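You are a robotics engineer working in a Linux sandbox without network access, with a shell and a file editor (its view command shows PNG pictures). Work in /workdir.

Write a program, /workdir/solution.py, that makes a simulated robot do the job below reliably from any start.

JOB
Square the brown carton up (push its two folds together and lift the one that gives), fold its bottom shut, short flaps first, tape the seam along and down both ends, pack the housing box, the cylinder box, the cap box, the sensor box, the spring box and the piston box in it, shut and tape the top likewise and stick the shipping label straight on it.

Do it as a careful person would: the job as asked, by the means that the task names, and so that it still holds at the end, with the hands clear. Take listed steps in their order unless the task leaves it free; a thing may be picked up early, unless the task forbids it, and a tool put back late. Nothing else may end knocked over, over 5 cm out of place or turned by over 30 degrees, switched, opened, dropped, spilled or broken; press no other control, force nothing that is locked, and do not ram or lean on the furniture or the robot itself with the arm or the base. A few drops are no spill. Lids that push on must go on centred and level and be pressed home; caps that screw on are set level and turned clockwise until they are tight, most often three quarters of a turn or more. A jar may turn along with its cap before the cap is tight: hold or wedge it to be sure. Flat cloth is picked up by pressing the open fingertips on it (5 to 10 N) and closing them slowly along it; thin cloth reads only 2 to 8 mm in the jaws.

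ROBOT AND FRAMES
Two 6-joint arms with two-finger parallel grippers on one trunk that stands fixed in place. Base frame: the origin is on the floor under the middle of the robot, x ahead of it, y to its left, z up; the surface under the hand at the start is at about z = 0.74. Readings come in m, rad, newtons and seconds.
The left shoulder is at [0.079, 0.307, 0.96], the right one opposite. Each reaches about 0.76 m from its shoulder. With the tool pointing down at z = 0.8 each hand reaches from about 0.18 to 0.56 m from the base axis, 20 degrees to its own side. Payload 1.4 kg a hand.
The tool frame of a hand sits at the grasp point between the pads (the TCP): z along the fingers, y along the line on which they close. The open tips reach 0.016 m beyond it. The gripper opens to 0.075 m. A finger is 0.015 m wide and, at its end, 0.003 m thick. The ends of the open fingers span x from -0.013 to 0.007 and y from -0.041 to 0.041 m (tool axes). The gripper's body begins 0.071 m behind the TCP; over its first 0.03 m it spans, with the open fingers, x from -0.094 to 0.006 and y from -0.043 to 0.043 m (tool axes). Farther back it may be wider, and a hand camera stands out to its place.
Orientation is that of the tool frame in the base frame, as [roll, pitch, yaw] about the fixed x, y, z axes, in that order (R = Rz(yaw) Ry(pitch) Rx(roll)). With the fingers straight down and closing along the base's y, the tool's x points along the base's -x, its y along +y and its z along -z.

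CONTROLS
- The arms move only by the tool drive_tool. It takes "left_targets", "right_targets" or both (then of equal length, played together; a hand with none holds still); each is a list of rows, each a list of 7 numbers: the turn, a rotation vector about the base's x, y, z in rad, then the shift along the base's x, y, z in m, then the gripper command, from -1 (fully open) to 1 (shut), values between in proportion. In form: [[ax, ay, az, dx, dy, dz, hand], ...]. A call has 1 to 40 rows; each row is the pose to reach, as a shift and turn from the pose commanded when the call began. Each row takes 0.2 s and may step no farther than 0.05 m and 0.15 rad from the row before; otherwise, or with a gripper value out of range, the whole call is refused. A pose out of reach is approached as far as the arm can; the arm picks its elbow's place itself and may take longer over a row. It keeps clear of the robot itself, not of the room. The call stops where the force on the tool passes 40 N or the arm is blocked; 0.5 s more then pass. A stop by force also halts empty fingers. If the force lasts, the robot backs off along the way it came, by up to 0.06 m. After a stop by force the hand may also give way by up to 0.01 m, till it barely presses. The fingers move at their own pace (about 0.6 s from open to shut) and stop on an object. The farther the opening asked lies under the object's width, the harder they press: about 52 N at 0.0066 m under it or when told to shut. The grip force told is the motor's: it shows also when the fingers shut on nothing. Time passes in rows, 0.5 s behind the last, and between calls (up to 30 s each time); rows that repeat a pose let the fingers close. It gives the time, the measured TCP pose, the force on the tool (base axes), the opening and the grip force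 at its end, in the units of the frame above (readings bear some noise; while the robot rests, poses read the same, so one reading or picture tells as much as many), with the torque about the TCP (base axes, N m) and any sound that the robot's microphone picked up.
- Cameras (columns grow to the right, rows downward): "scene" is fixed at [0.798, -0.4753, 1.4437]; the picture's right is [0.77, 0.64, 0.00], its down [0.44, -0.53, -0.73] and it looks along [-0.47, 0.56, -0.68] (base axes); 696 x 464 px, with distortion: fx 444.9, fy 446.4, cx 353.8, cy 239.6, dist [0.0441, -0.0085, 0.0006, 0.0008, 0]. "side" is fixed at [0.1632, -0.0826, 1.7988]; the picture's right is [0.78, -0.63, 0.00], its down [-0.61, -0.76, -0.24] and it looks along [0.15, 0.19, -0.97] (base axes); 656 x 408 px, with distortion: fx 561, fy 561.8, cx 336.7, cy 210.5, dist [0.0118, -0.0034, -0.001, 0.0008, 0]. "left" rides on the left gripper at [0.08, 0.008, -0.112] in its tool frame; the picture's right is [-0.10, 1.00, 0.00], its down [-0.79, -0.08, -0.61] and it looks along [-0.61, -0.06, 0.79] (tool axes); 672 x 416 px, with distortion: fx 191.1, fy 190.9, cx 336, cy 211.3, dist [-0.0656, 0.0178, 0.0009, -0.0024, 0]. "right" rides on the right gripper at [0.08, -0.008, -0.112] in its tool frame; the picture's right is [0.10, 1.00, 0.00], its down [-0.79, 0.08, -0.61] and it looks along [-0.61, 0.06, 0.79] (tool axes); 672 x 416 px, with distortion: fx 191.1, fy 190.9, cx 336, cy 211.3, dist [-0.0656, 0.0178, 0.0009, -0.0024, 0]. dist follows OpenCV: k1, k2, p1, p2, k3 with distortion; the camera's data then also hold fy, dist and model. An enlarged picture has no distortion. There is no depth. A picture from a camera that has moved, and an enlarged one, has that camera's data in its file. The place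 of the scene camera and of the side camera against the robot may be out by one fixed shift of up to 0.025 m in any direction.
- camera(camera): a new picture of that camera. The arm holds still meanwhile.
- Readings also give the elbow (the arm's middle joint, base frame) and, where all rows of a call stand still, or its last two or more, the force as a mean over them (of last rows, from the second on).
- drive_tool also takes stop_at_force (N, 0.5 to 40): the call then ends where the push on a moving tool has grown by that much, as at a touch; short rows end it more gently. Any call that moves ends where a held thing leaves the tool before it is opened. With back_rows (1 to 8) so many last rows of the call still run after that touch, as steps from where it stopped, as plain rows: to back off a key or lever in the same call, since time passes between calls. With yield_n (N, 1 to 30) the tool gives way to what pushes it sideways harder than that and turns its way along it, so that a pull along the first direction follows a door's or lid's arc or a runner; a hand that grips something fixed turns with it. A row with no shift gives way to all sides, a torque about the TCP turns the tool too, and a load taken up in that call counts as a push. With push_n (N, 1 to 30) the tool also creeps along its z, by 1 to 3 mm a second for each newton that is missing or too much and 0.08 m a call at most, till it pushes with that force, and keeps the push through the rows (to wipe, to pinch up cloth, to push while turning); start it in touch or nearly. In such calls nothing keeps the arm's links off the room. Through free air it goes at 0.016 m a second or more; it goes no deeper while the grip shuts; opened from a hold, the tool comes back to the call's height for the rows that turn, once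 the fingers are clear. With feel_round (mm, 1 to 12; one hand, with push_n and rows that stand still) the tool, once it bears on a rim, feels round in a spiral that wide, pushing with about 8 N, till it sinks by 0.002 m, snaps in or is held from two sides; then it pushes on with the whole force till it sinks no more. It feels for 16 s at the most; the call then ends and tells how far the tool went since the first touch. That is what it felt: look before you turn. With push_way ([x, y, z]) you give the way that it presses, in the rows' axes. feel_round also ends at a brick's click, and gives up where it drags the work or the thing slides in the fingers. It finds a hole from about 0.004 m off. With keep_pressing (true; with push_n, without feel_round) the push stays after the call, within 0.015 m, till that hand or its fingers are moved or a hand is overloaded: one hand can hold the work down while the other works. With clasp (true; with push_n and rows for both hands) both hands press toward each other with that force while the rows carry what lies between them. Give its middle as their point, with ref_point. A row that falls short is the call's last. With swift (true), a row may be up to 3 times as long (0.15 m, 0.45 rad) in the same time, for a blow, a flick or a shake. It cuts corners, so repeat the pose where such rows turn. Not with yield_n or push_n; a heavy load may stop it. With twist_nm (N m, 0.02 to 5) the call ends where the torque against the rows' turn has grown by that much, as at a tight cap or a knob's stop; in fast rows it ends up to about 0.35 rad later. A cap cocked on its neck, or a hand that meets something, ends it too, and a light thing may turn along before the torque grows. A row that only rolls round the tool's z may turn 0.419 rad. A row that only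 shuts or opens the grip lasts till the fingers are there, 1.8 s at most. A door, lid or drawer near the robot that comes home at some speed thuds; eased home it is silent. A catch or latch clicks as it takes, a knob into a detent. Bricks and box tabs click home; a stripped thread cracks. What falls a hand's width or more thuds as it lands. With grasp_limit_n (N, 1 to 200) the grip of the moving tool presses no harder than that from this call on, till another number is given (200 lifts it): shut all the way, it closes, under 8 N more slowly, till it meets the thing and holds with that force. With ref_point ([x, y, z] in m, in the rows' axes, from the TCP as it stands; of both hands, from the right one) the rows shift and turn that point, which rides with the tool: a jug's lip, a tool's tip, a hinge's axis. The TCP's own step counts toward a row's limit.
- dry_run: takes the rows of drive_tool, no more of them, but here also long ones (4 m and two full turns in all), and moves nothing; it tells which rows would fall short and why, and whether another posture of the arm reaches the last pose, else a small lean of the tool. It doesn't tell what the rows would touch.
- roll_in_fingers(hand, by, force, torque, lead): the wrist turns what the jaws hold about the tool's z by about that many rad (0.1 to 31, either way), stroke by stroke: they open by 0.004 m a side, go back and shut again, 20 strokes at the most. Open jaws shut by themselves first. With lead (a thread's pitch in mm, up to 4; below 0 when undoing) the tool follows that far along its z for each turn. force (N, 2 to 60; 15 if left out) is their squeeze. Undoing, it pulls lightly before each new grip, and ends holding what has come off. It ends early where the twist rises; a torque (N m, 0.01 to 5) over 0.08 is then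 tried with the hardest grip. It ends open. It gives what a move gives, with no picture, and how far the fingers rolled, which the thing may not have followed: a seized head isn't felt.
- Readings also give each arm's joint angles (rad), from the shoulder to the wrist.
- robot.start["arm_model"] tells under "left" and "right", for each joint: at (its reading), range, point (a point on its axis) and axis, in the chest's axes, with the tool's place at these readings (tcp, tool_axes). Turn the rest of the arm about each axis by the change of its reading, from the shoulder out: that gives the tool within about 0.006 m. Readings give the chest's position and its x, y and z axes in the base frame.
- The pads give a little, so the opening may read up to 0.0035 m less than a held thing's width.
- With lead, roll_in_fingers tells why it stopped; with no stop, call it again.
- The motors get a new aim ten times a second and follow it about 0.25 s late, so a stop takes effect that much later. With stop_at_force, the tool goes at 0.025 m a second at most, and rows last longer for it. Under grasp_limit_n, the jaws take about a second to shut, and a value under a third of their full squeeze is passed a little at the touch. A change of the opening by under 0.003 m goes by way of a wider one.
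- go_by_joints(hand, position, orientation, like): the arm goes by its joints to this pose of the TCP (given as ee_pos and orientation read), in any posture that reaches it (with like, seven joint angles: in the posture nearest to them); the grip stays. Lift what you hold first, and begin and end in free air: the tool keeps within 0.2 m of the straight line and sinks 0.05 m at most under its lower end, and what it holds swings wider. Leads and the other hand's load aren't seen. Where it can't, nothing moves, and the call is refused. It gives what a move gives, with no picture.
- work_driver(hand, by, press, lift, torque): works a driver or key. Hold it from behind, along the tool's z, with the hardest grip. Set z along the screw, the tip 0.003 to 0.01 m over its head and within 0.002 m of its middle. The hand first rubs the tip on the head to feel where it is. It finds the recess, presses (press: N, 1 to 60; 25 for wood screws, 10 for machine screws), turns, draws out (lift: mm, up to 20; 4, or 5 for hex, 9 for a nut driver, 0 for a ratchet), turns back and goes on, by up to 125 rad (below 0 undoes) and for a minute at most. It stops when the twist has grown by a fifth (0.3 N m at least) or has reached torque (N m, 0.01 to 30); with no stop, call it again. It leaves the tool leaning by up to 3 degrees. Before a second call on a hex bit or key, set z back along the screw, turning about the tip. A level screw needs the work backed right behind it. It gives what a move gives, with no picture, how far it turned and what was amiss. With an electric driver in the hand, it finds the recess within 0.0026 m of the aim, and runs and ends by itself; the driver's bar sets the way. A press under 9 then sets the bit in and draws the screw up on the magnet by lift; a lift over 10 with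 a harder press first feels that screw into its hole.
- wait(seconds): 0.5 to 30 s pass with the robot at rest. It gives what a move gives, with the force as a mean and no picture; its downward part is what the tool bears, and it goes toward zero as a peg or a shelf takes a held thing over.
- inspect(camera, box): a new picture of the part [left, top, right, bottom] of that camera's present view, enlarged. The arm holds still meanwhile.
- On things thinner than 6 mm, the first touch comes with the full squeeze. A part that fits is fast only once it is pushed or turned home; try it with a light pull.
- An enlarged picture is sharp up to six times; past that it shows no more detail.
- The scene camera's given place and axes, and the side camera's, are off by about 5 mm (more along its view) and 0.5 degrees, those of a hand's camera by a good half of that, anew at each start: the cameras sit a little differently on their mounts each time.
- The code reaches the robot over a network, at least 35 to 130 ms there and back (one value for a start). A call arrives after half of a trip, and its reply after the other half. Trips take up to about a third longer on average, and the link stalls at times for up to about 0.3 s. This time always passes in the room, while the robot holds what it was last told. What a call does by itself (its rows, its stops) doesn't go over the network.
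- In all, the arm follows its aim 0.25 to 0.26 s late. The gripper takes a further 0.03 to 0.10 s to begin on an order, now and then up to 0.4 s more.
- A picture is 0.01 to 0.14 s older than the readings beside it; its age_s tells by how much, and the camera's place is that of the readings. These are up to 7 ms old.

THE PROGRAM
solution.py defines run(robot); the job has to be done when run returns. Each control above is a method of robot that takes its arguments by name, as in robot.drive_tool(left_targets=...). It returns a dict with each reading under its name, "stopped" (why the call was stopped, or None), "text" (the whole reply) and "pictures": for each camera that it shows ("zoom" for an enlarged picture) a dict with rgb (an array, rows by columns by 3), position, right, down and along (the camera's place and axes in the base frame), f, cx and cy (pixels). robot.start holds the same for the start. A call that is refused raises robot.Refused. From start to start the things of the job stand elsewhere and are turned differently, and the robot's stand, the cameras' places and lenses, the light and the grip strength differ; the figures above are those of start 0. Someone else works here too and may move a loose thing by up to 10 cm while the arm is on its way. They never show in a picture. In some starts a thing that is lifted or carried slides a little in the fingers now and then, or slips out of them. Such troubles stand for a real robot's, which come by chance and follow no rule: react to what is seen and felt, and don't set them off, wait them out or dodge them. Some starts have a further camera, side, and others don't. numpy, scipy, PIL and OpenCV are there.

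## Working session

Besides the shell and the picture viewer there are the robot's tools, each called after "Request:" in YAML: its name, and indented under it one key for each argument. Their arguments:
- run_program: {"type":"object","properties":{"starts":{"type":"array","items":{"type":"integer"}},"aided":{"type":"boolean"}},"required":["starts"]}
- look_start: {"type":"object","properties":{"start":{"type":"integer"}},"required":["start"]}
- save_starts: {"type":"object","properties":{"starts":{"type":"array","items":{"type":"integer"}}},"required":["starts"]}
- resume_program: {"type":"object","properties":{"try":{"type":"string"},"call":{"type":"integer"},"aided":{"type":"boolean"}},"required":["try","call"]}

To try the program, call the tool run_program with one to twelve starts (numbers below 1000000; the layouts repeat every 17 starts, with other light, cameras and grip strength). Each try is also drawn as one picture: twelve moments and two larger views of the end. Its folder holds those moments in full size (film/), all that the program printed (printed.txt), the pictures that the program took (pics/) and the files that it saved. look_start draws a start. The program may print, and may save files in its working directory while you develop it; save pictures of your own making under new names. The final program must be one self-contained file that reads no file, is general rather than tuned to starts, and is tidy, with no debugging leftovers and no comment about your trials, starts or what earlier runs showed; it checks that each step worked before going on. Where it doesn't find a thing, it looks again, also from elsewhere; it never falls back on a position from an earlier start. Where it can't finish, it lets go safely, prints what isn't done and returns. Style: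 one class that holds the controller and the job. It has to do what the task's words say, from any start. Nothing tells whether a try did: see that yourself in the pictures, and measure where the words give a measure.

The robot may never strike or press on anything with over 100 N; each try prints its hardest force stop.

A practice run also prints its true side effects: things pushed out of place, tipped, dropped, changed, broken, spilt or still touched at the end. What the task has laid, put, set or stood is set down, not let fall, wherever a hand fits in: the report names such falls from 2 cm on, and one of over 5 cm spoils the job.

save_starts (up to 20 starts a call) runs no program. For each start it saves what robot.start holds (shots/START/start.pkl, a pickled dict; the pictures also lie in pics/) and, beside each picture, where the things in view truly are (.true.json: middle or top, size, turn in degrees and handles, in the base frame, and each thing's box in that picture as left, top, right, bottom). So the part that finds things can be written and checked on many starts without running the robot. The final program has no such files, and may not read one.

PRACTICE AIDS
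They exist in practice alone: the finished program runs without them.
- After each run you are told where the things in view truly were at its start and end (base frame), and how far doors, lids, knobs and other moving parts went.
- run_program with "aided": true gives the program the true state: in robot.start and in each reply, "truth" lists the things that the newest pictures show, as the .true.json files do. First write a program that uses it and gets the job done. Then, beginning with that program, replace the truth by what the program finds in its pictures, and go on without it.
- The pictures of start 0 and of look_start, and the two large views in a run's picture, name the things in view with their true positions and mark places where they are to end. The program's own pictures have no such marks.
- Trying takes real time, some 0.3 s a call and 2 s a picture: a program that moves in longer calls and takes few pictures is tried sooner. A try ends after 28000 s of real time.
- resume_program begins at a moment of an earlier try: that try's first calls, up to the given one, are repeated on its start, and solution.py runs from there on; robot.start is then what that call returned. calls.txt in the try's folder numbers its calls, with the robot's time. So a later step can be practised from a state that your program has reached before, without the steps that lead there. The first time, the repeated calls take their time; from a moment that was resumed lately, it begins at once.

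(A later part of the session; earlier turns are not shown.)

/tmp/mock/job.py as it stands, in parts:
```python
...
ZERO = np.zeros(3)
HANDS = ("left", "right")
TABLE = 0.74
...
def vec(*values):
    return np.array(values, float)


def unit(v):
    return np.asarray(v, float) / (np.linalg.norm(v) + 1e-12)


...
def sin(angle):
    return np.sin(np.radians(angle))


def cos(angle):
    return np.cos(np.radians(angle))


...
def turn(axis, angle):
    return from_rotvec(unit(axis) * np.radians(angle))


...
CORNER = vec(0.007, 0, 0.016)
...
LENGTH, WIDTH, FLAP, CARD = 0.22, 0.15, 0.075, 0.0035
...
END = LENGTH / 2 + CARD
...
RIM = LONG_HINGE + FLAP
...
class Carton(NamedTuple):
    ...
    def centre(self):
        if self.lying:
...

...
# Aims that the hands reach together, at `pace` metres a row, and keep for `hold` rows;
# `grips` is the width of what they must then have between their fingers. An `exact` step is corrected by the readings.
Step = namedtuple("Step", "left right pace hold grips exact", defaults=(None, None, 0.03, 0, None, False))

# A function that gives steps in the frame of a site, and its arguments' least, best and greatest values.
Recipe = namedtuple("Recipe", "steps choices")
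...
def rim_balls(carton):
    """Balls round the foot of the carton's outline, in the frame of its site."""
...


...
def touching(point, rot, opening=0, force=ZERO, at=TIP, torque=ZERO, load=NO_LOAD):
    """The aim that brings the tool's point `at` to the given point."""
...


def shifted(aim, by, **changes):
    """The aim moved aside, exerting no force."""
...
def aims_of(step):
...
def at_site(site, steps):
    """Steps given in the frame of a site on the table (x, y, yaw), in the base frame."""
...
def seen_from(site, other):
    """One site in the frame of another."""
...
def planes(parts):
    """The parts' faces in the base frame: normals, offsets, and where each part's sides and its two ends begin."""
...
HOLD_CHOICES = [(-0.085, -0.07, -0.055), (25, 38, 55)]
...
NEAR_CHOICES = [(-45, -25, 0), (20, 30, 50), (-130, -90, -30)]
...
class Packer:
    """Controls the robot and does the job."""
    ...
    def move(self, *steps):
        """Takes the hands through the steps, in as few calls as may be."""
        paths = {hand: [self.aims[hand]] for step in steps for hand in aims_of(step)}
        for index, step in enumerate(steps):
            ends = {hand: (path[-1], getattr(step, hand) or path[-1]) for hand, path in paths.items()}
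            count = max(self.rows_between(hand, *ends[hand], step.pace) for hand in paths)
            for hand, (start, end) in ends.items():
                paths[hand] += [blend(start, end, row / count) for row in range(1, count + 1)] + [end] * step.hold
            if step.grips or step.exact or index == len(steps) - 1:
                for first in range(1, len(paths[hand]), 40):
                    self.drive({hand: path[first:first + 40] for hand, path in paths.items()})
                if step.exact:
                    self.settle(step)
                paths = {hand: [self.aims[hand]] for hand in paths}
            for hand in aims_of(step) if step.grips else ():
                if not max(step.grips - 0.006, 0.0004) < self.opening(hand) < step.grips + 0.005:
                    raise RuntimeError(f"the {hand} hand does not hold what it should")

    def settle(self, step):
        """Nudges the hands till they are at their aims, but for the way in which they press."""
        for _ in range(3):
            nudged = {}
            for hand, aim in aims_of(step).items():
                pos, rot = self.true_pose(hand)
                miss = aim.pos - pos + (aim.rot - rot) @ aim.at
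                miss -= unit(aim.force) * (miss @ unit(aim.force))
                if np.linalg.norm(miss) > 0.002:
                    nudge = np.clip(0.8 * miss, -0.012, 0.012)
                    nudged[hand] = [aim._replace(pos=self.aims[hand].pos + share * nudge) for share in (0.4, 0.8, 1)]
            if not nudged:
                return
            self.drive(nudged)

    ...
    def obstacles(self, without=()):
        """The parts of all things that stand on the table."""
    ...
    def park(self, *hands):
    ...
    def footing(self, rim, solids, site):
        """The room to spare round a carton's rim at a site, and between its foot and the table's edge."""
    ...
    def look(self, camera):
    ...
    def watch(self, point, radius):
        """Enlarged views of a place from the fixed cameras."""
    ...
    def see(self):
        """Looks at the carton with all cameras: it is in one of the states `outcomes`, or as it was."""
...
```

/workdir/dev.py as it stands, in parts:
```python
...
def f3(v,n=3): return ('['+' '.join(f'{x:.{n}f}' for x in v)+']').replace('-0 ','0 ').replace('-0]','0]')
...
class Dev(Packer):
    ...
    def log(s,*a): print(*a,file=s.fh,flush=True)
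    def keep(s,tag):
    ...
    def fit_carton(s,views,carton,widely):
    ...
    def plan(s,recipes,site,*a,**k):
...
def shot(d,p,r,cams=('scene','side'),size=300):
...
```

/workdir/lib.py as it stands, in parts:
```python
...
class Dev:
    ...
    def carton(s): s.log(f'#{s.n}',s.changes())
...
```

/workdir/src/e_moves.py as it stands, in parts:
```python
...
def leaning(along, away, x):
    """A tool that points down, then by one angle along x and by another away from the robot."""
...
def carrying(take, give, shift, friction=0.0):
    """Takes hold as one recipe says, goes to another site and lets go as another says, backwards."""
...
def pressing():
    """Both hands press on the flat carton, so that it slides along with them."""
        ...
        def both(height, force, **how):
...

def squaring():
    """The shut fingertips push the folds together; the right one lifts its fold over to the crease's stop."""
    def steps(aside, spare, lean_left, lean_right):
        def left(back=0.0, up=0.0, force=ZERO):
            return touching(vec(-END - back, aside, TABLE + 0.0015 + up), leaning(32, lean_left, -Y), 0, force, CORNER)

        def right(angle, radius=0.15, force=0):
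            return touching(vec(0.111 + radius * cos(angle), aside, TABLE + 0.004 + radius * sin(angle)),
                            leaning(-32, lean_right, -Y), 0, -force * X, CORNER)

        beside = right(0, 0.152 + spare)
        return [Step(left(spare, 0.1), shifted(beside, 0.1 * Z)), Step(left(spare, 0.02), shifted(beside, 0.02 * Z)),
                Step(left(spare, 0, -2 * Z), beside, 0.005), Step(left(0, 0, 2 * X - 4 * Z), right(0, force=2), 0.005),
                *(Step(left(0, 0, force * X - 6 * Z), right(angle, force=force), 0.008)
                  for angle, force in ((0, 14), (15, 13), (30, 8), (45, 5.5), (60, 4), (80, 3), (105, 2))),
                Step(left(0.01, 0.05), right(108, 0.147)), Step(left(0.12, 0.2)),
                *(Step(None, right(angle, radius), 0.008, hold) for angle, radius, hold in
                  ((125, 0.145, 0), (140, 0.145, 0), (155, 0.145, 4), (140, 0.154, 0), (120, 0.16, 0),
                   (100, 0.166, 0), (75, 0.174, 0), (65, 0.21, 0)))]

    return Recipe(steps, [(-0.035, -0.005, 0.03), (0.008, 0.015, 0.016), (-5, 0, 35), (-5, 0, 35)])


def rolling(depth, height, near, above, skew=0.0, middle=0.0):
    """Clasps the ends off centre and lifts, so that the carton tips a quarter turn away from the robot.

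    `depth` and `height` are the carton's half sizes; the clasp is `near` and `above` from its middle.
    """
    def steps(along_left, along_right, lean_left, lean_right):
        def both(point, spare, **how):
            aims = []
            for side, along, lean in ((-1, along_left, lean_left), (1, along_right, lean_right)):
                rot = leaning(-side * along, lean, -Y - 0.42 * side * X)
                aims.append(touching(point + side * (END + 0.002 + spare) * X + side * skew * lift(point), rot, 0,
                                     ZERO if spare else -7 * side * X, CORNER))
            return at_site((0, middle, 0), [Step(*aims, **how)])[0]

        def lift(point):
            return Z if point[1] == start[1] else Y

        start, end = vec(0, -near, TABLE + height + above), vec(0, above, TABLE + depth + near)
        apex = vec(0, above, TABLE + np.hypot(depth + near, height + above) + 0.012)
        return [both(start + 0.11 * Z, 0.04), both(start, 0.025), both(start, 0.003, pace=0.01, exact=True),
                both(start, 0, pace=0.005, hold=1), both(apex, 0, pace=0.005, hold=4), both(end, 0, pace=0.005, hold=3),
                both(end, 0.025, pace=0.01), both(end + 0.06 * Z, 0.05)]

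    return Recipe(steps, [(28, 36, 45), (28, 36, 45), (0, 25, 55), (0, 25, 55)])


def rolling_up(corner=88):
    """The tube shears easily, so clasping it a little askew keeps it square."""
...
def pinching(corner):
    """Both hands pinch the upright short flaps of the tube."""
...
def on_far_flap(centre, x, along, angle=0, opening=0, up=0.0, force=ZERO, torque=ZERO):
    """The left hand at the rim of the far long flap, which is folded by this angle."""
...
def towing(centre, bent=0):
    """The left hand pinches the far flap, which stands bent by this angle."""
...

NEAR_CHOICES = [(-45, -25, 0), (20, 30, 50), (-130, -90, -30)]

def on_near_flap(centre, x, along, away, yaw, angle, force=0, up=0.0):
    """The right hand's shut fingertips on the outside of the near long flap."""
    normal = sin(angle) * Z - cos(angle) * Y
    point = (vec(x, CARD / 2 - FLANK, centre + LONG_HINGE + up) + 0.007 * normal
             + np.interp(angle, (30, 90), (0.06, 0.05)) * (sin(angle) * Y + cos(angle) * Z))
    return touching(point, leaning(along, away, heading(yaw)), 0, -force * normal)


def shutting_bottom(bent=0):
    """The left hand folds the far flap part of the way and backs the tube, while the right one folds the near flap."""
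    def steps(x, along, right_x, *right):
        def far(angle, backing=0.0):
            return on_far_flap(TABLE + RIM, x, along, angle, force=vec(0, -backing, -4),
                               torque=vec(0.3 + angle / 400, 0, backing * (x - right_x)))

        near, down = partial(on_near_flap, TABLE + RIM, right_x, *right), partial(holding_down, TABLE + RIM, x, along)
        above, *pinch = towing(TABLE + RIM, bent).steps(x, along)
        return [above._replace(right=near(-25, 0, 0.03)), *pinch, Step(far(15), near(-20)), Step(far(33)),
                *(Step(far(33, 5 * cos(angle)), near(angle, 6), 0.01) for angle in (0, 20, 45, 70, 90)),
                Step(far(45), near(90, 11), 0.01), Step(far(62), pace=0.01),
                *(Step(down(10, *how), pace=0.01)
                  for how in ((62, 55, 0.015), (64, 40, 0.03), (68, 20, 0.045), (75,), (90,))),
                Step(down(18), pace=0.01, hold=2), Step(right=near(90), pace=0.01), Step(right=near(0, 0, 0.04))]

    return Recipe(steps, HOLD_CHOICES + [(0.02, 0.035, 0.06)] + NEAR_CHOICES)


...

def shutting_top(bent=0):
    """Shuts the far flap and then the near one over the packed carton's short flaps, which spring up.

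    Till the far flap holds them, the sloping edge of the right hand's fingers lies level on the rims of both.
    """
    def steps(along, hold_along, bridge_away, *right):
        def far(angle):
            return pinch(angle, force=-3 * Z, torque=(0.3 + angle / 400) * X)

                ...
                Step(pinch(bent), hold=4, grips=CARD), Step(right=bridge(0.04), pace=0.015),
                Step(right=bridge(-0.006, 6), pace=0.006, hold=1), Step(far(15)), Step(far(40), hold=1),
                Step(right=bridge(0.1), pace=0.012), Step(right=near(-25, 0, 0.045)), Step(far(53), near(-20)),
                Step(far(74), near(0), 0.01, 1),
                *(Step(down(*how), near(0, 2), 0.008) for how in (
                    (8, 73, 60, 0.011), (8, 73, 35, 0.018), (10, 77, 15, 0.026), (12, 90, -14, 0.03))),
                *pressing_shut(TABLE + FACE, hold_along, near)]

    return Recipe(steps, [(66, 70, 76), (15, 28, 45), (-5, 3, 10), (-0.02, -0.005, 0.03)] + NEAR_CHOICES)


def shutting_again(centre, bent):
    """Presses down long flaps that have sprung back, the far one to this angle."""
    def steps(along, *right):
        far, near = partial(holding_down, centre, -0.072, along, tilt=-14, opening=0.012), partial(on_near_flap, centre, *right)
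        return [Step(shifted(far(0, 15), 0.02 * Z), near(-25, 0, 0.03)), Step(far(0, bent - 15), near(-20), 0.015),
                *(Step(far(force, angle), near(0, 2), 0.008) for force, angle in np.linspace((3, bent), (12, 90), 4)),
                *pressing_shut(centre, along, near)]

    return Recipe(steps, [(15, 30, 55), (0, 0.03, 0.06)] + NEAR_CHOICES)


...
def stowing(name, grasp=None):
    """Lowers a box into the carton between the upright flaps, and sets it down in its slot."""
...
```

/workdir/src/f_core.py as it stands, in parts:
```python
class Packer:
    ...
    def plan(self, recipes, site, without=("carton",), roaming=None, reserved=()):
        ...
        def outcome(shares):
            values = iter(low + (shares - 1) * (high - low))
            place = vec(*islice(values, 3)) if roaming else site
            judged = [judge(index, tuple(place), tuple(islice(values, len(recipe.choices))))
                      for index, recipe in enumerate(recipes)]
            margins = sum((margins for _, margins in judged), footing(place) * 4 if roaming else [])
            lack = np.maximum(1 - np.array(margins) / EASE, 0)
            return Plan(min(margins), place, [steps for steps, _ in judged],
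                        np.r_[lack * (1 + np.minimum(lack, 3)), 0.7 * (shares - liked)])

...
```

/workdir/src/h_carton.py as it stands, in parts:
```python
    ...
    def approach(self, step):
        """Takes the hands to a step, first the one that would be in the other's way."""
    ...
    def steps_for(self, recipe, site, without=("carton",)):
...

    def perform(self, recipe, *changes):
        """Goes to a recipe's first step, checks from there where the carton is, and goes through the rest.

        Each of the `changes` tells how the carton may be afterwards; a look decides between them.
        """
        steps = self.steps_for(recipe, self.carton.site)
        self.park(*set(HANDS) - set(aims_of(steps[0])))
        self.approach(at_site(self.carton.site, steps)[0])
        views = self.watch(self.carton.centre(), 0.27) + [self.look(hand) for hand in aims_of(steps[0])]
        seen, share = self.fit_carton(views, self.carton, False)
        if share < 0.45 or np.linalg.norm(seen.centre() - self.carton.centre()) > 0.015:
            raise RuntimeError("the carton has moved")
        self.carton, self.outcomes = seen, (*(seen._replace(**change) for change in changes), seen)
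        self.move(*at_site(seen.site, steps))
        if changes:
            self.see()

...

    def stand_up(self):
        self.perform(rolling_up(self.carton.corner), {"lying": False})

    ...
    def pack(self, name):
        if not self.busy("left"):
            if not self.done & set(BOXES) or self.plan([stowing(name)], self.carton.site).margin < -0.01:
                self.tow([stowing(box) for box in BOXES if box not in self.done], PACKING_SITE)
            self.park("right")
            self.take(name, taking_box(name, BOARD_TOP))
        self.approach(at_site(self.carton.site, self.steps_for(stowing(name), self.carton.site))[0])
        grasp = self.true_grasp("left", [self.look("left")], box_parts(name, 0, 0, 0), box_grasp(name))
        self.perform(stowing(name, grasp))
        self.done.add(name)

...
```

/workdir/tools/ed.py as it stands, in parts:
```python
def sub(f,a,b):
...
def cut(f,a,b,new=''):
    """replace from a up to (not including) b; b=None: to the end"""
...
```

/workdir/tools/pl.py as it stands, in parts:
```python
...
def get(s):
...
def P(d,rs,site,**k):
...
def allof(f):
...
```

Request:
resume_program:
  try: "073_start41"
  call: 61
  aided: true

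```text
start 41: the program ran to its end; ended at 241 s after 14 calls; force stops 0; side effects: none; picture: runs/078_start41/film.png
truly, at the start (base frame, m): brown carton middle [0.457, -0.124, 0.742], turned -92.0 degrees; housing box middle [0.525, 0.258, 0.763], turned -82.0 degrees; brown carton inside top [0.418, -0.123, 0.818], turned -92.0 degrees; cylinder box middle [0.539, 0.128, 0.765], turned -87.0 degrees; cap box middle [0.445, 0.249, 0.766], turned -85.0 degrees; sensor box middle [0.459, 0.12, 0.761], turned -81.0 degrees; spring box middle [0.373, 0.241, 0.762], turned -80.0 degrees; piston box middle [0.387, 0.112, 0.763], turned -86.0 degrees; shipping label middle [0.648, -0.504, 0.815], turned -71.0 degrees; brown carton front bottom flap middle [0.373, -0.121, 0.742], turned to 0.0 degrees (shut 90.0, open 0.0); brown carton back bottom flap middle [0.367, -0.271, 0.751], turned to 0.0 degrees (shut 90.0, open 0.0); brown carton left bottom flap middle [0.379, -0.086, 0.748], turned to 0.0 degrees (shut 90.0, open 0.0); brown carton back wall middle [0.451, -0.274, 0.751], turned to 178.0 degrees (shut 90.0, open 0.0); brown carton right bottom flap middle [0.37, -0.306, 0.744], turned to -0.0 degrees (shut 90.0, open 0.0); brown carton left wall middle [0.458, -0.089, 0.748], turned to 2.0 degrees (shut 90.0, open 0.0); order board middle [0.448, 0.181, 0.744], turned -84.0 degrees
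truly, at the end (base frame, m): brown carton middle [0.379, -0.093, 0.861], turned -92.0 degrees; housing box middle [0.525, 0.258, 0.763], turned -82.0 degrees; brown carton inside top [0.455, -0.096, 0.901], turned -92.0 degrees; cylinder box middle [0.539, 0.128, 0.765], turned -87.0 degrees; cap box middle [0.445, 0.249, 0.766], turned -85.0 degrees; sensor box middle [0.459, 0.12, 0.761], turned -81.0 degrees; spring box middle [0.373, 0.241, 0.762], turned -80.0 degrees; piston box middle [0.387, 0.112, 0.763], turned -86.0 degrees; shipping label middle [0.648, -0.504, 0.815], turned -71.0 degrees; brown carton right bottom flap middle [0.45, -0.22, 0.941], turned to -0.0 degrees (shut 90.0, open 0.0); brown carton left bottom flap middle [0.459, 0.004, 0.941], turned to 0.6 degrees (shut 90.0, open 0.0); brown carton left wall middle [0.459, 0.004, 0.861], turned to 80.9 degrees (shut 90.0, open 0.0); brown carton right wall middle [0.45, -0.22, 0.861], turned to 80.9 degrees (shut 90.0, open 0.0); brown carton back bottom flap middle [0.53, -0.122, 0.945], turned to 0.0 degrees (shut 90.0, open 0.0); brown carton front bottom flap middle [0.379, -0.093, 0.945], turned to 0.4 degrees (shut 90.0, open 0.0); brown carton left top flap middle [0.459, 0.004, 0.782], turned to 0.0 degrees (shut 90.0, open 0.0)
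truly, parts that move: brown carton front bottom flap turns from 90 (shut) to 0 (open) degrees: 0 at the start, 0 to 0.4 on the way, 0.4 at the end; brown carton back bottom flap turns from 90 (shut) to 0 (open) degrees: 0 at the start, 0 to 0 on the way, 0 at the end; brown carton left bottom flap turns from 90 (shut) to 0 (open) degrees: 0 at the start, 0 to 0.6 on the way, 0.6 at the end; brown carton back wall turns from 90 (shut) to 0 (open) degrees: 178 at the start, 95.3 to 178 on the way, 95.5 at the end; brown carton right bottom flap turns from 90 (shut) to 0 (open) degrees: -0 at the start, -0 to -0 on the way, -0 at the end; brown carton left wall turns from 90 (shut) to 0 (open) degrees: 2 at the start, 2 to 84.7 on the way, 80.9 at the end; brown carton right wall turns from 90 (shut) to 0 (open) degrees: 84.7 at the start, 80.9 to 84.7 on the way, 80.9 at the end; brown carton left top flap turns from 90 (shut) to 0 (open) degrees: 0 at the start, 0 to 0 on the way, 0 at the end
```

```bash
cd /workdir; cat runs/078*/log.txt
```

```text
['[0.28 -0.62 -0.73]', '[0.40 0.55 -0.73]']
#64 move L op0.3 R 
#65 L[-12 -35 -6] F[0 -1 1] R[2 -34 -1] F[1 1 0] z818 t0 c85 4
#66 L[-2 -35 -2] F[-5 0 1] R[0 -35 1] F[4 2 -2] z818 t0 c85 4
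#67 L[-2 -35 1] F[-7 -5 -1] R[0 -34 1] F[6 0 -2] z827 t3 c85 4
#68 L[-1 -35 3] F[-5 0 -2] R[-1 -35 1] F[6 0 -2] z848 t14 c85 4
#69 L[-1 -35 3] F[-6 -1 -2] R[-1 -34 1] F[7 -1 -2] z868 t28 c85 4
#70 L[-1 -35 7] F[-5 -2 -2] R[-1 -32 4] F[5 -1 -2] z889 t47 c84 3
#71 L[-1 -34 12] F[-4 0 -1] R[-1 -32 9] F[6 0 -1] z907 t65 c83 3
#72 L[-2 -31 17] F[-6 0 0] R[-2 -30 13] F[7 1 1] z901 t61 c83 3
#73 L[-4 -30 20] F[-2 7 0] R[-1 -30 16] F[2 -5 -1] z899 t61 c83 3
#74 L[-42 -43 32] F[2 6 -1] R[32 -48 30] F[-1 -4 -2] z899 t61 c83 3
#75 L[-60 -77 49] F[-1 -6 -2] R[45 -84 51] F[-1 -2 -4] z899 t61 c83 3
```

```bash
cd /workdir; python - <<'E'
import sys; sys.path.insert(0,'tools')
from ed import *
cut('e_moves','def squaring():','def rolling(','''def squaring():
    """The shut fingertips push the folds together, level with the creases; the right one lifts its fold over."""
    def steps(aside, spare, *leans):
        def tip(side, x, z, force):
            return touching(vec(x, aside, TABLE + z), leaning(-32 * side, leans[side > 0], -Y - 0.22 * side * X), 0,
                            force, CORNER)

        def left(back=0.0, up=0.0, force=ZERO):
            return tip(-1, -END - back, 0.0025 + up, force)

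        def right(angle, radius=0.15, force=0):
            return tip(1, 0.111 + radius * cos(angle), 0.005 + radius * sin(angle), -force * X)

        beside = right(0, 0.152 + spare)
        return [Step(left(spare, 0.1), shifted(beside, 0.1 * Z)), Step(left(spare, 0.02), shifted(beside, 0.02 * Z)),
                Step(left(spare, 0.002), beside, 0.005), Step(left(0.001), right(0, 0.153), 0.005, exact=True),
                *(Step(left(0, 0, force * X - min(force, 5) * Z), right(angle, force=force), 0.008)
                  for angle, force in ((0, 16), (12, 16), (25, 13), (45, 6), (60, 4), (80, 3), (105, 2))),
                Step(left(0.01, 0.05), right(108, 0.147)), Step(left(0.12, 0.2)),
                *(Step(None, right(angle, radius), 0.008, hold) for angle, radius, hold in
                  ((125, 0.145, 0), (140, 0.145, 0), (158, 0.145, 8), (140, 0.154, 0), (120, 0.16, 0),
                   (100, 0.166, 0), (75, 0.174, 0), (65, 0.21, 0)))]

    return Recipe(steps, [(-0.025, -0.005, 0.02), (0.004, 0.008, 0.009), (2, 7, 35), (2, 7, 35)])


''')
cut('h_carton','    def perform(','    def stand_up(','''    def begin(self, recipe, *changes):
        """Goes to a recipe's first step, checks from there where the carton is, and gives the steps at that site.

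        Each of the `changes` tells how the carton may be after them.
        """
        steps = self.steps_for(recipe, self.carton.site)
        self.park(*set(HANDS) - set(aims_of(steps[0])))
        self.approach(at_site(self.carton.site, steps)[0])
        views = self.watch(self.carton.centre(), 0.27) + [self.look(hand) for hand in aims_of(steps[0])]
        seen, share = self.fit_carton(views, self.carton, False)
        if share < 0.45 or np.linalg.norm(seen.centre() - self.carton.centre()) > 0.015:
            raise RuntimeError("the carton has moved")
        self.carton, self.outcomes = seen, (*(seen._replace(**change) for change in changes), seen)
        return at_site(seen.site, steps)

    def perform(self, recipe, *changes):
        """Goes through a recipe and looks what has come of it."""
        self.move(*self.begin(recipe, *changes))
        self.see()

    def site_for(self, recipes, enough):
        """A better site for these recipes than the carton's own, or None if that has room enough."""
        here = min(self.plan(recipes, self.carton.site).margin,
                   *self.footing(rim_balls(self.carton), planes(self.obstacles(["carton"])), self.carton.site))
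        if here > enough:
            return None
        there = self.plan(recipes, self.carton.site, roaming=self.carton)
        return there.site if there.margin > here + 0.005 else None

    def span(self):
        """The distance between the two hands' fingertips."""
        return np.linalg.norm(np.subtract(*(pos + rot @ CORNER for pos, rot in map(self.true_pose, HANDS))))

    def square_up(self):
        for enough in (-0.002, -0.008) if self.carton.corner < 12 else ():
            site = self.site_for([squaring(), rolling_up(), pinching(90)], enough)
            if site is None:
                break
            self.perform(carrying(pressing(), pressing(), seen_from(self.carton.site, site), 1.8), {"site": site})
        steps = self.begin(squaring(), {"corner": 88}, {"corner": 35})
        push, lift, finish = steps[:5], steps[5:7], steps[7:]
        self.move(*push)
        flat = self.span()
        if flat < LENGTH + WIDTH - 0.028:
            raise RuntimeError("a fingertip slipped off its fold")
        self.move(*lift)
        if not 0.004 < flat - self.span() < 0.04:
            self.move(lift[0], *push[::-1])
            raise RuntimeError("the carton did not open")
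        self.move(*finish)
        self.see()

''')
sub('h_carton','        self.perform(stowing(name, grasp))','        self.move(*self.begin(stowing(name, grasp)))')
E
grep -n "self.perform(" src/*.py | cut -c1-150; cat >> dev.py <<'E'
def _span(s):
    v=Packer.span(s); C=turn(Z,-s.carton.site[2]); O=vec(*s.carton.site[:2],TABLE)
    s.log(f'   span{v*1e3:.0f}',*[f3(C@(p+R@CORNER-O)*1e3,1) for p,R in map(s.true_pose,HANDS)]); return v
Dev.span=_span
E
cat /tmp/t2.py; cat tools/pl.py; cat /tmp/t1.py; python tools/lint.py x
```

```text
src/h_carton.py:105:            self.perform(carrying(pressing(), pressing(), seen_from(self.carton.site, site), 1.8), {"site": site})
src/h_carton.py:120:        self.perform(rolling_up(self.carton.corner), {"lying": False})
src/h_carton.py:126:            self.perform(carrying(pinching(self.carton.corner), pinching(92), seen_from(square.site, site)),
src/h_carton.py:128:        self.perform(tuck, {"upper": (90, 0, 90, 0)})
src/h_carton.py:132:        self.perform(ROLL_DOWN, Carton(site, 90, lower=90)._asdict())
src/h_carton.py:136:        self.perform(ROLL_OVER, {"site": site, "lying": False})
src/h_carton.py:143:            self.perform(carrying(hold, hold, seen_from(self.carton.site, site), friction), {"site": site})
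src/h_carton.py:148:        self.perform(tuck, *({"upper": (right, 0, left, 0)} for right, left in ((65, 65), (65, 15), (15, 65))))
src/h_carton.py:211:        self.perform(shutting(bent) if bent < 30 else shutting_again(centre, bent), *changes)
import sys; sys.path.insert(0,'/workdir/tools')
from pl import *
from fake import dry
import cProfile,pstats
d=dry(sys.argv[1],sys.argv[2]); d.keep=lambda t:d.log(t,f'{time.process_time():.0f}'); d.stop=(sys.argv[3:] or [None])[0]
d.work()
print(' | '.join(l.strip()[:400] for l in open('log.txt') if not l.startswith(('#','==='))))
import sys; sys.path.insert(0,'/workdir/tools')
from maps import *
from multiprocessing import Pool
def get(s):
    d=load(RUNS[s]); d.carton=flat_carton(*d.places['carton']); return d
def spy(r,o):
    def f(*a): o[:]=a; return r.steps(*a)
    return Recipe(f,r.choices)
def P(d,rs,site,**k):
    os_=[[] for r in rs]; t=time.time(); m,s,pl,co=d.plan([spy(r,o) for r,o in zip(rs,os_)],site,**k); parts=planes(d.obstacles(k.get('without',('carton',)))); w=[]
    for i,st in enumerate(pl):
        lab=[f'{i}.{j}{h[0]}{x}' for j,q in enumerate(st) for h in aims_of(q) for x in 'jc']; w+=zip(d.margins(at_site(s,st),parts),lab)
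    if k.get('roaming'): w+=zip(d.footing(rim_balls(k['roaming']),parts,s),('things','room','edge'))
    return s,f"{m*1e3:.0f} c{np.linalg.norm(co):.1f} {min(w)[1]} ({s[0]:.2f},{s[1]:.2f},{s[2]:.0f}) "+'|'.join(' '.join(f'{x*(1e3 if c[2]<1 and c[0]>-1 else 1):.0f}' for x,c in zip(o,r.choices)) for o,r in zip(os_,rs))+f' {time.time()-t:.0f}s'
def allof(f):
    S=[int(a) for a in sys.argv[1:]] or [s for s in sorted(RUNS) if s!=2]
    for s,o in zip(S,Pool(2).imap(f,S)): print(s,o,flush=True)
import sys; sys.path.insert(0,'/workdir/tools')
from pl import *
def f(s):
    d=get(s); d.log=lambda *a:0; d.carton=c=Carton(vec(.4,0,-75),90,(90,0,90,0),0,False)
    return P(d,[shutting_bottom(),taping(TABLE+RIM),ROLL_DOWN,ROLL_OVER,towing(TABLE+RIM)],TAPING_SITE,roaming=c,reserved=[d.room_for_gun()])[1].split('|')[0][:34]
allof(f)
undefined: {'f3'} {'site', 'lying', 'corner', 'lower', 'log', 'upper'} 2002 lines
unused: ['__init__']
long: [224, 1020, 1463, 1502, 1627]
```

```bash
cd /workdir; python - <<'E'
import sys; sys.path.insert(0,'tools')
from ed import *
sub('f_core','''            margins = sum((margins for _, margins in judged), footing(place) * 4 if roaming else [])
''','''            margins = sum((margins for _, margins in judged), [])
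            if roaming:
                margins += footing(place) * 4 + [footing(on_way)[0] + EASE
                                                 for on_way in np.linspace(roaming.site, place, 6)[1:-1]]
''')
E
cat > /tmp/t1.py <<'E'
import sys; sys.path.insert(0,'/workdir/tools')
from pl import *
def f(s):
    d=get(s); d.log=lambda *a:0; c=d.carton; R=[squaring(),rolling_up(),pinching(90)]
    a=P(d,R,c.site)[1]
    return a+' foot'+f3(np.array(d.footing(rim_balls(c),planes(d.obstacles(['carton'])),c.site))*1e3,0)+('\n      '+P(d,R,c.site,roaming=c)[1] if int(a.split()[0])<-2 else '')
allof(f)
E
python /tmp/t1.py
```

```text
0 -140 c168.9 1.2lj (0.28,0.08,-26) 19 4 3 35|45 31 10 43|1 25 2s foot[18 43 49]
      12 c0.4 1.1rc (0.34,0.11,-98) -2 8 13 8|36 36 25 16|15 29 7s
1 2 c2.5 0.2rc (0.49,0.01,-82) -25 4 7 35|36 36 25 25|23 24 4s foot[18 88 109]
3 12 c0.6 0.2rc (0.44,0.06,-109) -9 8 28 19|36 36 26 27|18 31 1s foot[18 157 47]
4 -2 c4.3 0.4rc (0.37,-0.03,-101) -8 9 7 16|40 38 24 23|17 21 5s foot[18 114 60]
5 12 c0.2 2.0rj (0.47,0.01,-93) -6 8 9 10|37 37 25 27|20 24 2s foot[18 155 91]
6 3 c1.8 0.2rc (0.49,-0.07,-93) -1 6 8 35|36 36 25 25|30 19 4s foot[18 60 100]
7 11 c0.5 0.2rc (0.44,-0.13,-92) -19 8 7 22|36 36 25 25|32 15 1s foot[8 144 82]
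8 -1 c4.3 0.2lc (0.46,-0.04,-93) -21 6 26 11|36 36 25 25|21 20 2s foot[12 120 127]
9 7 c0.9 0.2rc (0.43,-0.01,-81) -25 5 7 30|36 36 25 25|19 19 2s foot[18 124 101]
10 12 c0.3 0.12lj (0.34,0.17,-91) -5 8 17 7|36 36 25 25|15 32 1s foot[18 123 116]
12 -2 c2.8 0.12lc (0.39,0.19,-81) 17 5 9 16|36 36 25 25|15 37 2s foot[18 140 68]
13 2 c2.8 0.2rc (0.43,0.04,-98) 18 5 15 16|36 36 25 26|15 22 5s foot[-6 102 95]
14 0 c2.9 0.0rj (0.49,0.02,-61) -25 4 15 35|36 34 25 40|29 32 3s foot[11 55 81]
15 -82 c90.0 0.0rj (0.46,-0.10,-47) -25 4 2 35|36 28 25 55|5 29 2s foot[11 22 54]
      12 c0.3 2.0lj (0.46,-0.08,-95) 2 8 8 7|36 36 25 25|28 20 8s
16 -9 c8.7 0.2rc (0.35,0.10,-93) -1 9 7 13|40 38 24 23|16 21 2s foot[18 88 128]
      11 c0.3 0.2rc (0.37,0.16,-78) -6 8 13 10|36 37 23 26|16 30 6s
```

```bash
cd /workdir; cat > solution.py <<'E'
import sys; sys.path.insert(0,'/workdir')
from dev import *
def run(robot):
    d=Dev(robot,f'/workdir/runs/073_start{os.getcwd().split("start")[1]}/state_tuck_bottom.pkl')
    h=towing(TABLE+RIM); site=vec(.399,-.149,-53)
    d.perform(carrying(h,h,seen_from(d.carton.site,site),.3),{'site':site}); d.keep('towed')
    r=shutting_bottom(); o=[]
    def f(*a): o[:]=a; return r.steps(*a)
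    S=d.begin(Recipe(f,r.choices)); d.log(f3(o)); d.move(*S[:3]); d.chunk=4
    for i in range(3,9): d.log('step',i); d.move(S[i]); i in(4,6,8) and shot(d,(0,0,.08),.2)
E
```

```text
(no output)
```

Request:
resume_program:
  try: "073_start35"
  call: 103
  aided: true

```text
start 35: the program ran to its end; ended at 368 s after 33 calls; force stops 0; side effects: pk carton back bottom is still touched; pk carton front bottom is still touched; picture: runs/079_start35/film.png
truly, at the start (base frame, m): brown carton middle [0.486, 0.012, 0.742], turned -82.0 degrees; housing box middle [0.51, 0.253, 0.763], turned 175.0 degrees; brown carton inside top [0.447, 0.006, 0.818], turned -82.0 degrees; cylinder box middle [0.381, 0.269, 0.765], turned 170.0 degrees; cap box middle [0.52, 0.332, 0.766], turned 172.0 degrees; sensor box middle [0.391, 0.349, 0.761], turned 176.0 degrees; spring box middle [0.529, 0.405, 0.762], turned 177.0 degrees; piston box middle [0.4, 0.421, 0.763], turned 171.0 degrees; shipping label middle [0.592, -0.372, 0.815], turned -75.0 degrees; brown carton left bottom flap middle [0.402, 0.035, 0.748], turned to 0.0 degrees (shut 90.0, open 0.0); brown carton front bottom flap middle [0.403, 0.0, 0.742], turned to 0.0 degrees (shut 90.0, open 0.0); brown carton back bottom flap middle [0.425, -0.148, 0.751], turned to 0.0 degrees (shut 90.0, open 0.0); brown carton left wall middle [0.481, 0.047, 0.748], turned to 2.0 degrees (shut 90.0, open 0.0); brown carton right bottom flap middle [0.433, -0.182, 0.744], turned to -0.0 degrees (shut 90.0, open 0.0); order board middle [0.453, 0.346, 0.744], turned 173.0 degrees; brown carton back wall middle [0.507, -0.136, 0.751], turned to 178.0 degrees (shut 90.0, open 0.0)
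truly, at the end (base frame, m): brown carton middle [0.343, -0.171, 0.861], turned -50.0 degrees; housing box middle [0.51, 0.253, 0.763], turned 175.0 degrees; brown carton inside top [0.402, -0.121, 0.901], turned -50.0 degrees; cylinder box middle [0.381, 0.269, 0.765], turned 170.0 degrees; cap box middle [0.52, 0.332, 0.766], turned 172.0 degrees; sensor box middle [0.391, 0.349, 0.761], turned 176.0 degrees; spring box middle [0.529, 0.405, 0.762], turned 177.0 degrees; piston box middle [0.4, 0.421, 0.763], turned 171.0 degrees; shipping label middle [0.592, -0.372, 0.815], turned -75.0 degrees; brown carton front bottom flap middle [0.354, -0.162, 0.943], turned to 20.2 degrees (shut 90.0, open 0.0); brown carton left bottom flap middle [0.355, -0.068, 0.899], turned to 95.9 degrees (shut 90.0, open 0.0); brown carton back bottom flap middle [0.448, -0.091, 0.938], turned to 36.2 degrees (shut 90.0, open 0.0); brown carton right bottom flap middle [0.453, -0.179, 0.9], turned to 94.3 degrees (shut 90.0, open 0.0); brown carton left wall middle [0.332, -0.038, 0.861], turned to 87.4 degrees (shut 90.0, open 0.0); brown carton back wall middle [0.465, -0.076, 0.861], turned to 92.6 degrees (shut 90.0, open 0.0); brown carton right wall middle [0.477, -0.209, 0.861], turned to 87.4 degrees (shut 90.0, open 0.0)
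truly, parts that move: brown carton left bottom flap turns from 90 (shut) to 0 (open) degrees: 0 at the start, -0.3 to 171.9 on the way, 95.9 at the end; brown carton front bottom flap turns from 90 (shut) to 0 (open) degrees: 0 at the start, 0 to 20.2 on the way, 20.2 at the end; brown carton back bottom flap turns from 90 (shut) to 0 (open) degrees: 0 at the start, -0.1 to 36.2 on the way, 36.2 at the end; brown carton left wall turns from 90 (shut) to 0 (open) degrees: 2 at the start, 2 to 91 on the way, 87.4 at the end; brown carton right bottom flap turns from 90 (shut) to 0 (open) degrees: -0 at the start, -0 to 169.8 on the way, 94.3 at the end; brown carton back wall turns from 90 (shut) to 0 (open) degrees: 178 at the start, 45 to 178 on the way, 92.6 at the end; brown carton right wall turns from 90 (shut) to 0 (open) degrees: 2 at the start, 2 to 135 on the way, 87.4 at the end; brown carton right top flap turns from 90 (shut) to 0 (open) degrees: -0 at the start, -0 to -0 on the way, -0 at the end
```

```bash
cd /workdir; cat runs/079*/log.txt
```

```text
   fit3 0.83 [408 20 -88] c89 [94 -1 98 0] err[0 -4 0 0]
#109 perform L op2.7 
#110 perform LF[-4 4 -3] carton[326 -184 861 -53 90] lw=87
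   fit4 0.77 [393 -146 -53] c88 [93 1 96 0] err[0 -3 0 0]
=== towed call 116 t=342 real=30 cpu=2
   fit4 0.72 [392 -144 -53] c88 [94 1 96 -2] err[0 -1 0 0]
[-0.071 27.234 0.035 -24.739 30.154 -89.698]
#123 move L op2.4 R 
step 3
#124 move LF[2 -2 5] op2.4 R kbf=14
step 4
#125 move LF[0 2 5] op2.9 kbf=32
step 5
#128 move Le[-4 -2 1]F[3 -2 7] op2.4 Re[10 2 0]F[-4 -2 0] carton[323 -186 862 -54 90] fbf=7
#129 move Le[-4 -3 0]F[0 10 2] op2.4 Re[12 4 2]F[-9 -2 -2] fbf=11
step 6
#130 move LF[3 2 4] op2.8 RF[-10 -4 -2] carton[325 -182 862 -53 90] fbf=18 kbf=34
step 7
#133 move Le[4 7 1] op2.8 Re[-11 -9 -9]F[-6 -4 2] carton[336 -178 862 -51 90] kbf=35
step 8
#134 move Le[7 15 1]F[4 -1 5] op2.8 Re[-16 -13 -8]F[-3 -5 5] carton[343 -171 861 -50 90] fbf=20
```

View /workdir/v/a.png

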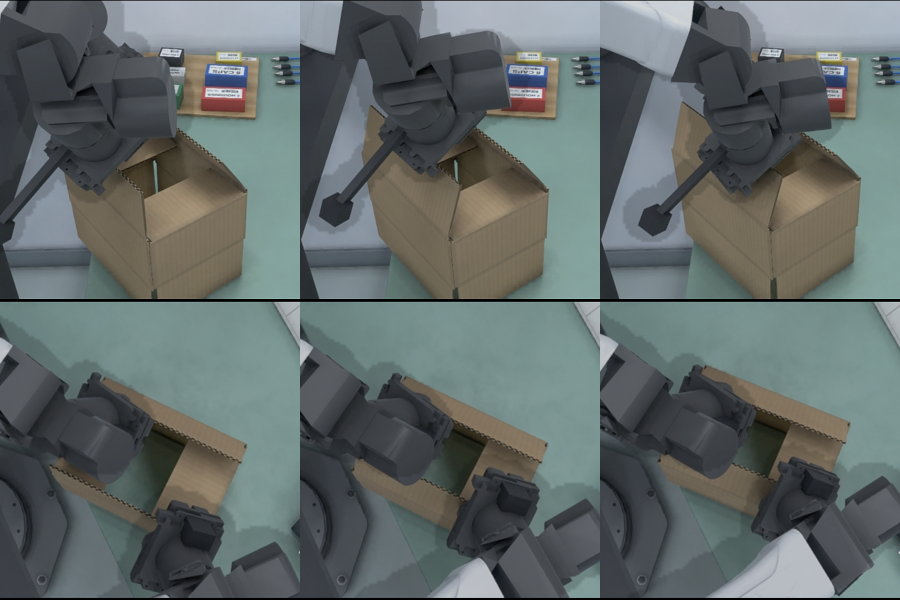

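```bash
cd /workdir; python - <<'E'
import sys; sys.path.insert(0,'tools')
from ed import *
sub('d_aims','''# `grips` is the width of what they must then have between their fingers. An `exact` step is corrected by the readings.
Step = namedtuple("Step", "left right pace hold grips exact", defaults=(None, None, 0.03, 0, None, False))
''','''# `grips` is the width of what they must then have between their fingers. By the readings, an `exact` step
# is corrected across the way in which the hands press, and a `firm` one in all level directions.
Step = namedtuple("Step", "left right pace hold grips exact firm", defaults=(None, None, 0.03, 0, None, False, False))
''')
sub('f_core','''            if step.grips or step.exact or index == len(steps) - 1:''','''            if step.grips or step.exact or step.firm or index == len(steps) - 1:''')
sub('f_core','''                if step.exact:
''','''                if step.exact or step.firm:
''')
sub('f_core','''        """Nudges the hands till they are at their aims, but for the way in which they press."""''','''        """Nudges the hands till they are at their aims."""''')
sub('f_core','''                miss -= unit(aim.force) * (miss @ unit(aim.force))
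''','''                way = Z if step.firm else unit(aim.force)
                miss -= way * (miss @ way)
''')
cut('e_moves','def shutting_bottom(','def shutting_top(','''def folding_near(near, backing):
    """Steps in which the right hand folds the near flap; `backing` gives the left hand's aim against a level push."""
    return [Step(backing(force * cos(angle)), near(angle, force), 0.01, firm=25 < angle < 60)
            for angle, force in ((0, 2), (18, 9), (32, 9), (50, 9), (70, 9), (90, 10))]


def shutting_bottom(bent=0):
    """The left hand folds the far flap part of the way and backs the tube, while the right one folds the near flap."""
    def steps(x, along, right_x, *right):
        def far(angle, backing=0.0):
            return on_far_flap(TABLE + RIM, x, along, angle, force=vec(0, -0.8 * backing, -6),
                               torque=vec(0.3 + angle / 400, 0, 0.8 * backing * (x - right_x)))

        near, down = partial(on_near_flap, TABLE + RIM, right_x, *right), partial(holding_down, TABLE + RIM, x, along)
        above, *pinch = towing(TABLE + RIM, bent).steps(x, along)
        return [above._replace(right=near(-25, 0, 0.03)), *pinch, Step(far(15), near(-20)), Step(far(31)),
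                *folding_near(near, partial(far, 31)), Step(far(45), near(90, 12), 0.01), Step(far(62), pace=0.01),
                *(Step(down(10, *how), pace=0.01)
                  for how in ((62, 55, 0.015), (64, 40, 0.03), (68, 20, 0.045), (75,), (90,))),
                Step(down(18), pace=0.01, hold=2), Step(right=near(90), pace=0.01), Step(right=near(0, 0, 0.04))]

    return Recipe(steps, HOLD_CHOICES + NEAR_CHOICES)


def pressing_shut(centre, along, near):
    """Steps that fold the near flap while the left hand presses on the far one, and leave that hand on both."""
    down = partial(holding_down, centre, -0.072, along)
    back = down(19, 90, -14, 0.012)
    return [Step(back, pace=0.01, hold=1),
            *folding_near(near, lambda push: back._replace(force=back.force - 0.4 * push * Y)),
            Step(down(10, 90, -14), near(90, 12), 0.008), Step(down(18), pace=0.01, hold=2),
            Step(right=near(90), pace=0.01), Step(right=near(0, 0, 0.04))]


''')
sub('e_moves','NEAR_CHOICES = [(-45','NEAR_CHOICES = [(-0.02, -0.005, 0.04), (-45')
sub('e_moves','(-5, 3, 10), (-0.02, -0.005, 0.03)] +','(-5, 3, 10)] +')
sub('e_moves','[(15, 30, 55), (0, 0.03, 0.06)] +','[(15, 30, 55)] +')
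sub('e_moves','(30, 90), (0.06, 0.05)) * (sin','(40, 90), (0.062, 0.052)) * (sin')
E
cat > solution.py <<'E'
import sys; sys.path.insert(0,'/workdir')
from dev import *
def run(robot):
    d=Dev(robot,f'/workdir/runs/079_start35/state_towed.pkl')
    r=shutting_bottom(); o=[]
    def f(*a): o[:]=a; return r.steps(*a)
    S=d.begin(Recipe(f,r.choices),{"upper":(90,90,90,90)}); d.log(f3(o)); d.move(*S[:6])
    for i in range(6,len(S)): d.log('step',i); d.move(S[i]); i in(9,13,len(S)-1) and shot(d,(0,0,.08),.2)
    d.see()
E
```

```text
(no output)
```

Request:
resume_program:
  try: "079_start35"
  call: 116
  aided: true

```text
start 35: the program ran to its end; ended at 398 s after 40 calls; force stops 0; side effects: pk carton back bottom is still touched; pk carton front bottom is still touched; picture: runs/080_start35/film.png
truly, at the start (base frame, m): brown carton middle [0.486, 0.012, 0.742], turned -82.0 degrees; housing box middle [0.51, 0.253, 0.763], turned 175.0 degrees; brown carton inside top [0.447, 0.006, 0.818], turned -82.0 degrees; cylinder box middle [0.381, 0.269, 0.765], turned 170.0 degrees; cap box middle [0.52, 0.332, 0.766], turned 172.0 degrees; sensor box middle [0.391, 0.349, 0.761], turned 176.0 degrees; spring box middle [0.529, 0.405, 0.762], turned 177.0 degrees; piston box middle [0.4, 0.421, 0.763], turned 171.0 degrees; shipping label middle [0.592, -0.372, 0.815], turned -75.0 degrees; brown carton left bottom flap middle [0.402, 0.035, 0.748], turned to 0.0 degrees (shut 90.0, open 0.0); brown carton front bottom flap middle [0.403, 0.0, 0.742], turned to 0.0 degrees (shut 90.0, open 0.0); brown carton back bottom flap middle [0.425, -0.148, 0.751], turned to 0.0 degrees (shut 90.0, open 0.0); brown carton left wall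 middle [0.481, 0.047, 0.748], turned to 2.0 degrees (shut 90.0, open 0.0); brown carton right bottom flap middle [0.433, -0.182, 0.744], turned to -0.0 degrees (shut 90.0, open 0.0); order board middle [0.453, 0.346, 0.744], turned 173.0 degrees; brown carton back wall middle [0.507, -0.136, 0.751], turned to 178.0 degrees (shut 90.0, open 0.0)
truly, at the end (base frame, m): brown carton middle [0.313, -0.19, 0.861], turned -53.0 degrees; housing box middle [0.51, 0.253, 0.763], turned 175.0 degrees; brown carton inside top [0.374, -0.144, 0.901], turned -53.0 degrees; cylinder box middle [0.381, 0.269, 0.765], turned 170.0 degrees; cap box middle [0.52, 0.332, 0.766], turned 172.0 degrees; sensor box middle [0.391, 0.349, 0.761], turned 176.0 degrees; spring box middle [0.529, 0.405, 0.762], turned 177.0 degrees; piston box middle [0.4, 0.421, 0.763], turned 171.0 degrees; shipping label middle [0.592, -0.372, 0.815], turned -75.0 degrees; brown carton left bottom flap middle [0.33, -0.088, 0.895], turned to 101.3 degrees (shut 90.0, open 0.0); brown carton back bottom flap middle [0.409, -0.125, 0.907], turned to 90.4 degrees (shut 90.0, open 0.0); brown carton left wall middle [0.309, -0.057, 0.861], turned to 87.4 degrees (shut 90.0, open 0.0); brown carton front bottom flap middle [0.343, -0.167, 0.906], turned to 90.6 degrees (shut 90.0, open 0.0); brown carton back wall middle [0.439, -0.102, 0.861], turned to 92.6 degrees (shut 90.0, open 0.0); brown carton right bottom flap middle [0.422, -0.204, 0.9], turned to 94.3 degrees (shut 90.0, open 0.0); brown carton left top flap middle [0.309, -0.057, 0.781], turned to -0.0 degrees (shut 90.0, open 0.0)
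truly, parts that move: brown carton left bottom flap turns from 90 (shut) to 0 (open) degrees: 0 at the start, 0 to 101.4 on the way, 101.3 at the end; brown carton front bottom flap turns from 90 (shut) to 0 (open) degrees: 0 at the start, 0 to 90.6 on the way, 90.6 at the end; brown carton back bottom flap turns from 90 (shut) to 0 (open) degrees: 0 at the start, -0.1 to 90.4 on the way, 90.4 at the end; brown carton left wall turns from 90 (shut) to 0 (open) degrees: 2 at the start, 2 to 89.3 on the way, 87.4 at the end; brown carton right bottom flap turns from 90 (shut) to 0 (open) degrees: -0 at the start, -0 to 94.5 on the way, 94.3 at the end; brown carton back wall turns from 90 (shut) to 0 (open) degrees: 178 at the start, 90.7 to 178 on the way, 92.6 at the end; brown carton right wall turns from 90 (shut) to 0 (open) degrees: 89.3 at the start, 87.4 to 89.3 on the way, 87.4 at the end; brown carton left top flap turns from 90 (shut) to 0 (open) degrees: -0 at the start, -0 to -0 on the way, -0 at the end
```

```bash
cd /workdir; cat runs/080*/log.txt | tr '\n' '|' | sed 's/|step/\nstep/g'
```

```text
   fit4 0.67 [393 -144 -53] c87 [94 1 96 -1] err[0 -1 0 0]|[-0.073 27.456 0.004 -29.096 30.490 -90.393]|#123 move L op2.9 R op0.3 |#124 move LF[1 -1 7] op2.9 Re[5 0 0]F[-4 -1 -4] op0.3 carton[323 -185 862 -54 90] fbf=5 kbf=30
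step 6|#125 move Le[-4 -2 -1]F[5 1 7] op2.6 Re[12 3 -1]F[-9 -3 0] op0.3 fbf=25
step 7|#126 move Le[-3 -2 0]F[4 1 7] op2.6 Re[10 0 -3]F[-7 -4 2] op0.3 fbf=35|#127 settle Le[-6 -4 0]F[5 0 9] op2.6 Re[17 1 -3]F[1 -3 4] op0.3 |#128 settle Le[-8 -5 0]F[2 2 8] op2.6 Re[22 0 -2] op0.3 fbf=33|#129 settle Le[-10 -7 0]F[1 2 8] op2.6 Re[25 -1 -1] op0.3 carton[322 -182 861 -54 90]
step 8|#130 move LF[1 5 4] op2.6 Re[9 0 -6]F[-5 -2 3] op0.3 fbf=53|#131 settle Le[-5 -4 0]F[0 3 4] op2.6 Re[16 1 -5] op0.3 |#132 settle Le[-7 -5 0]F[-3 7 5] op2.6 Re[22 0 -3]F[1 -1 5] op0.3 fbf=51|#133 settle Le[-9 -7 0]F[2 0 8] op2.4 Re[26 0 -3] op0.3 
step 9|#134 move Le[-4 -3 0]F[1 1 6] op2.4 Re[9 -2 -7]F[-7 0 3] op0.3 fbf=73
step 10|#137 move LF[2 -4 7] op2.4 Re[10 -4 -5]F[4 1 10] op0.3 carton[320 -185 861 -54 90] fbf=90
step 11|#138 move LF[0 0 8] op2.8 Re[9 -4 -6]F[2 1 11] op0.3 kbf=44
step 12|#139 move LF[1 -5 6] op2.5 kbf=62
step 13|#140 move Le[-11 2 -16]F[1 4 7] op15.3 carton[313 -190 861 -54 90] kbf=70
step 14|#143 move Le[-11 1 -16]F[4 -2 6] lbf=101 kbf=73
step 15|#144 move Le[-6 5 -12]F[-2 8 4] op43.2 carton[310 -192 860 -53 90] kbf=68
step 16|#145 move Le[-5 7 -11]F[1 4 5] kbf=74
step 17|#146 move Le[-2 9 -6]F[0 0 10] kbf=90
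step 18|#147 move Le[-1 11 -8]F[-1 2 17] 
step 19|#148 move R op0.3 carton[313 -190 861 -53 90]
step 20|#149 move RF[-4 3 -3] op0.3 |   fit4 0.62 [380 -151 -54] c88 [84 93 104 92] err[0 -2 0 -1]|   fit4W 0.64 [380 -151 -54] c88 [84 93 103 93] err[0 -2 0 -1]|
```

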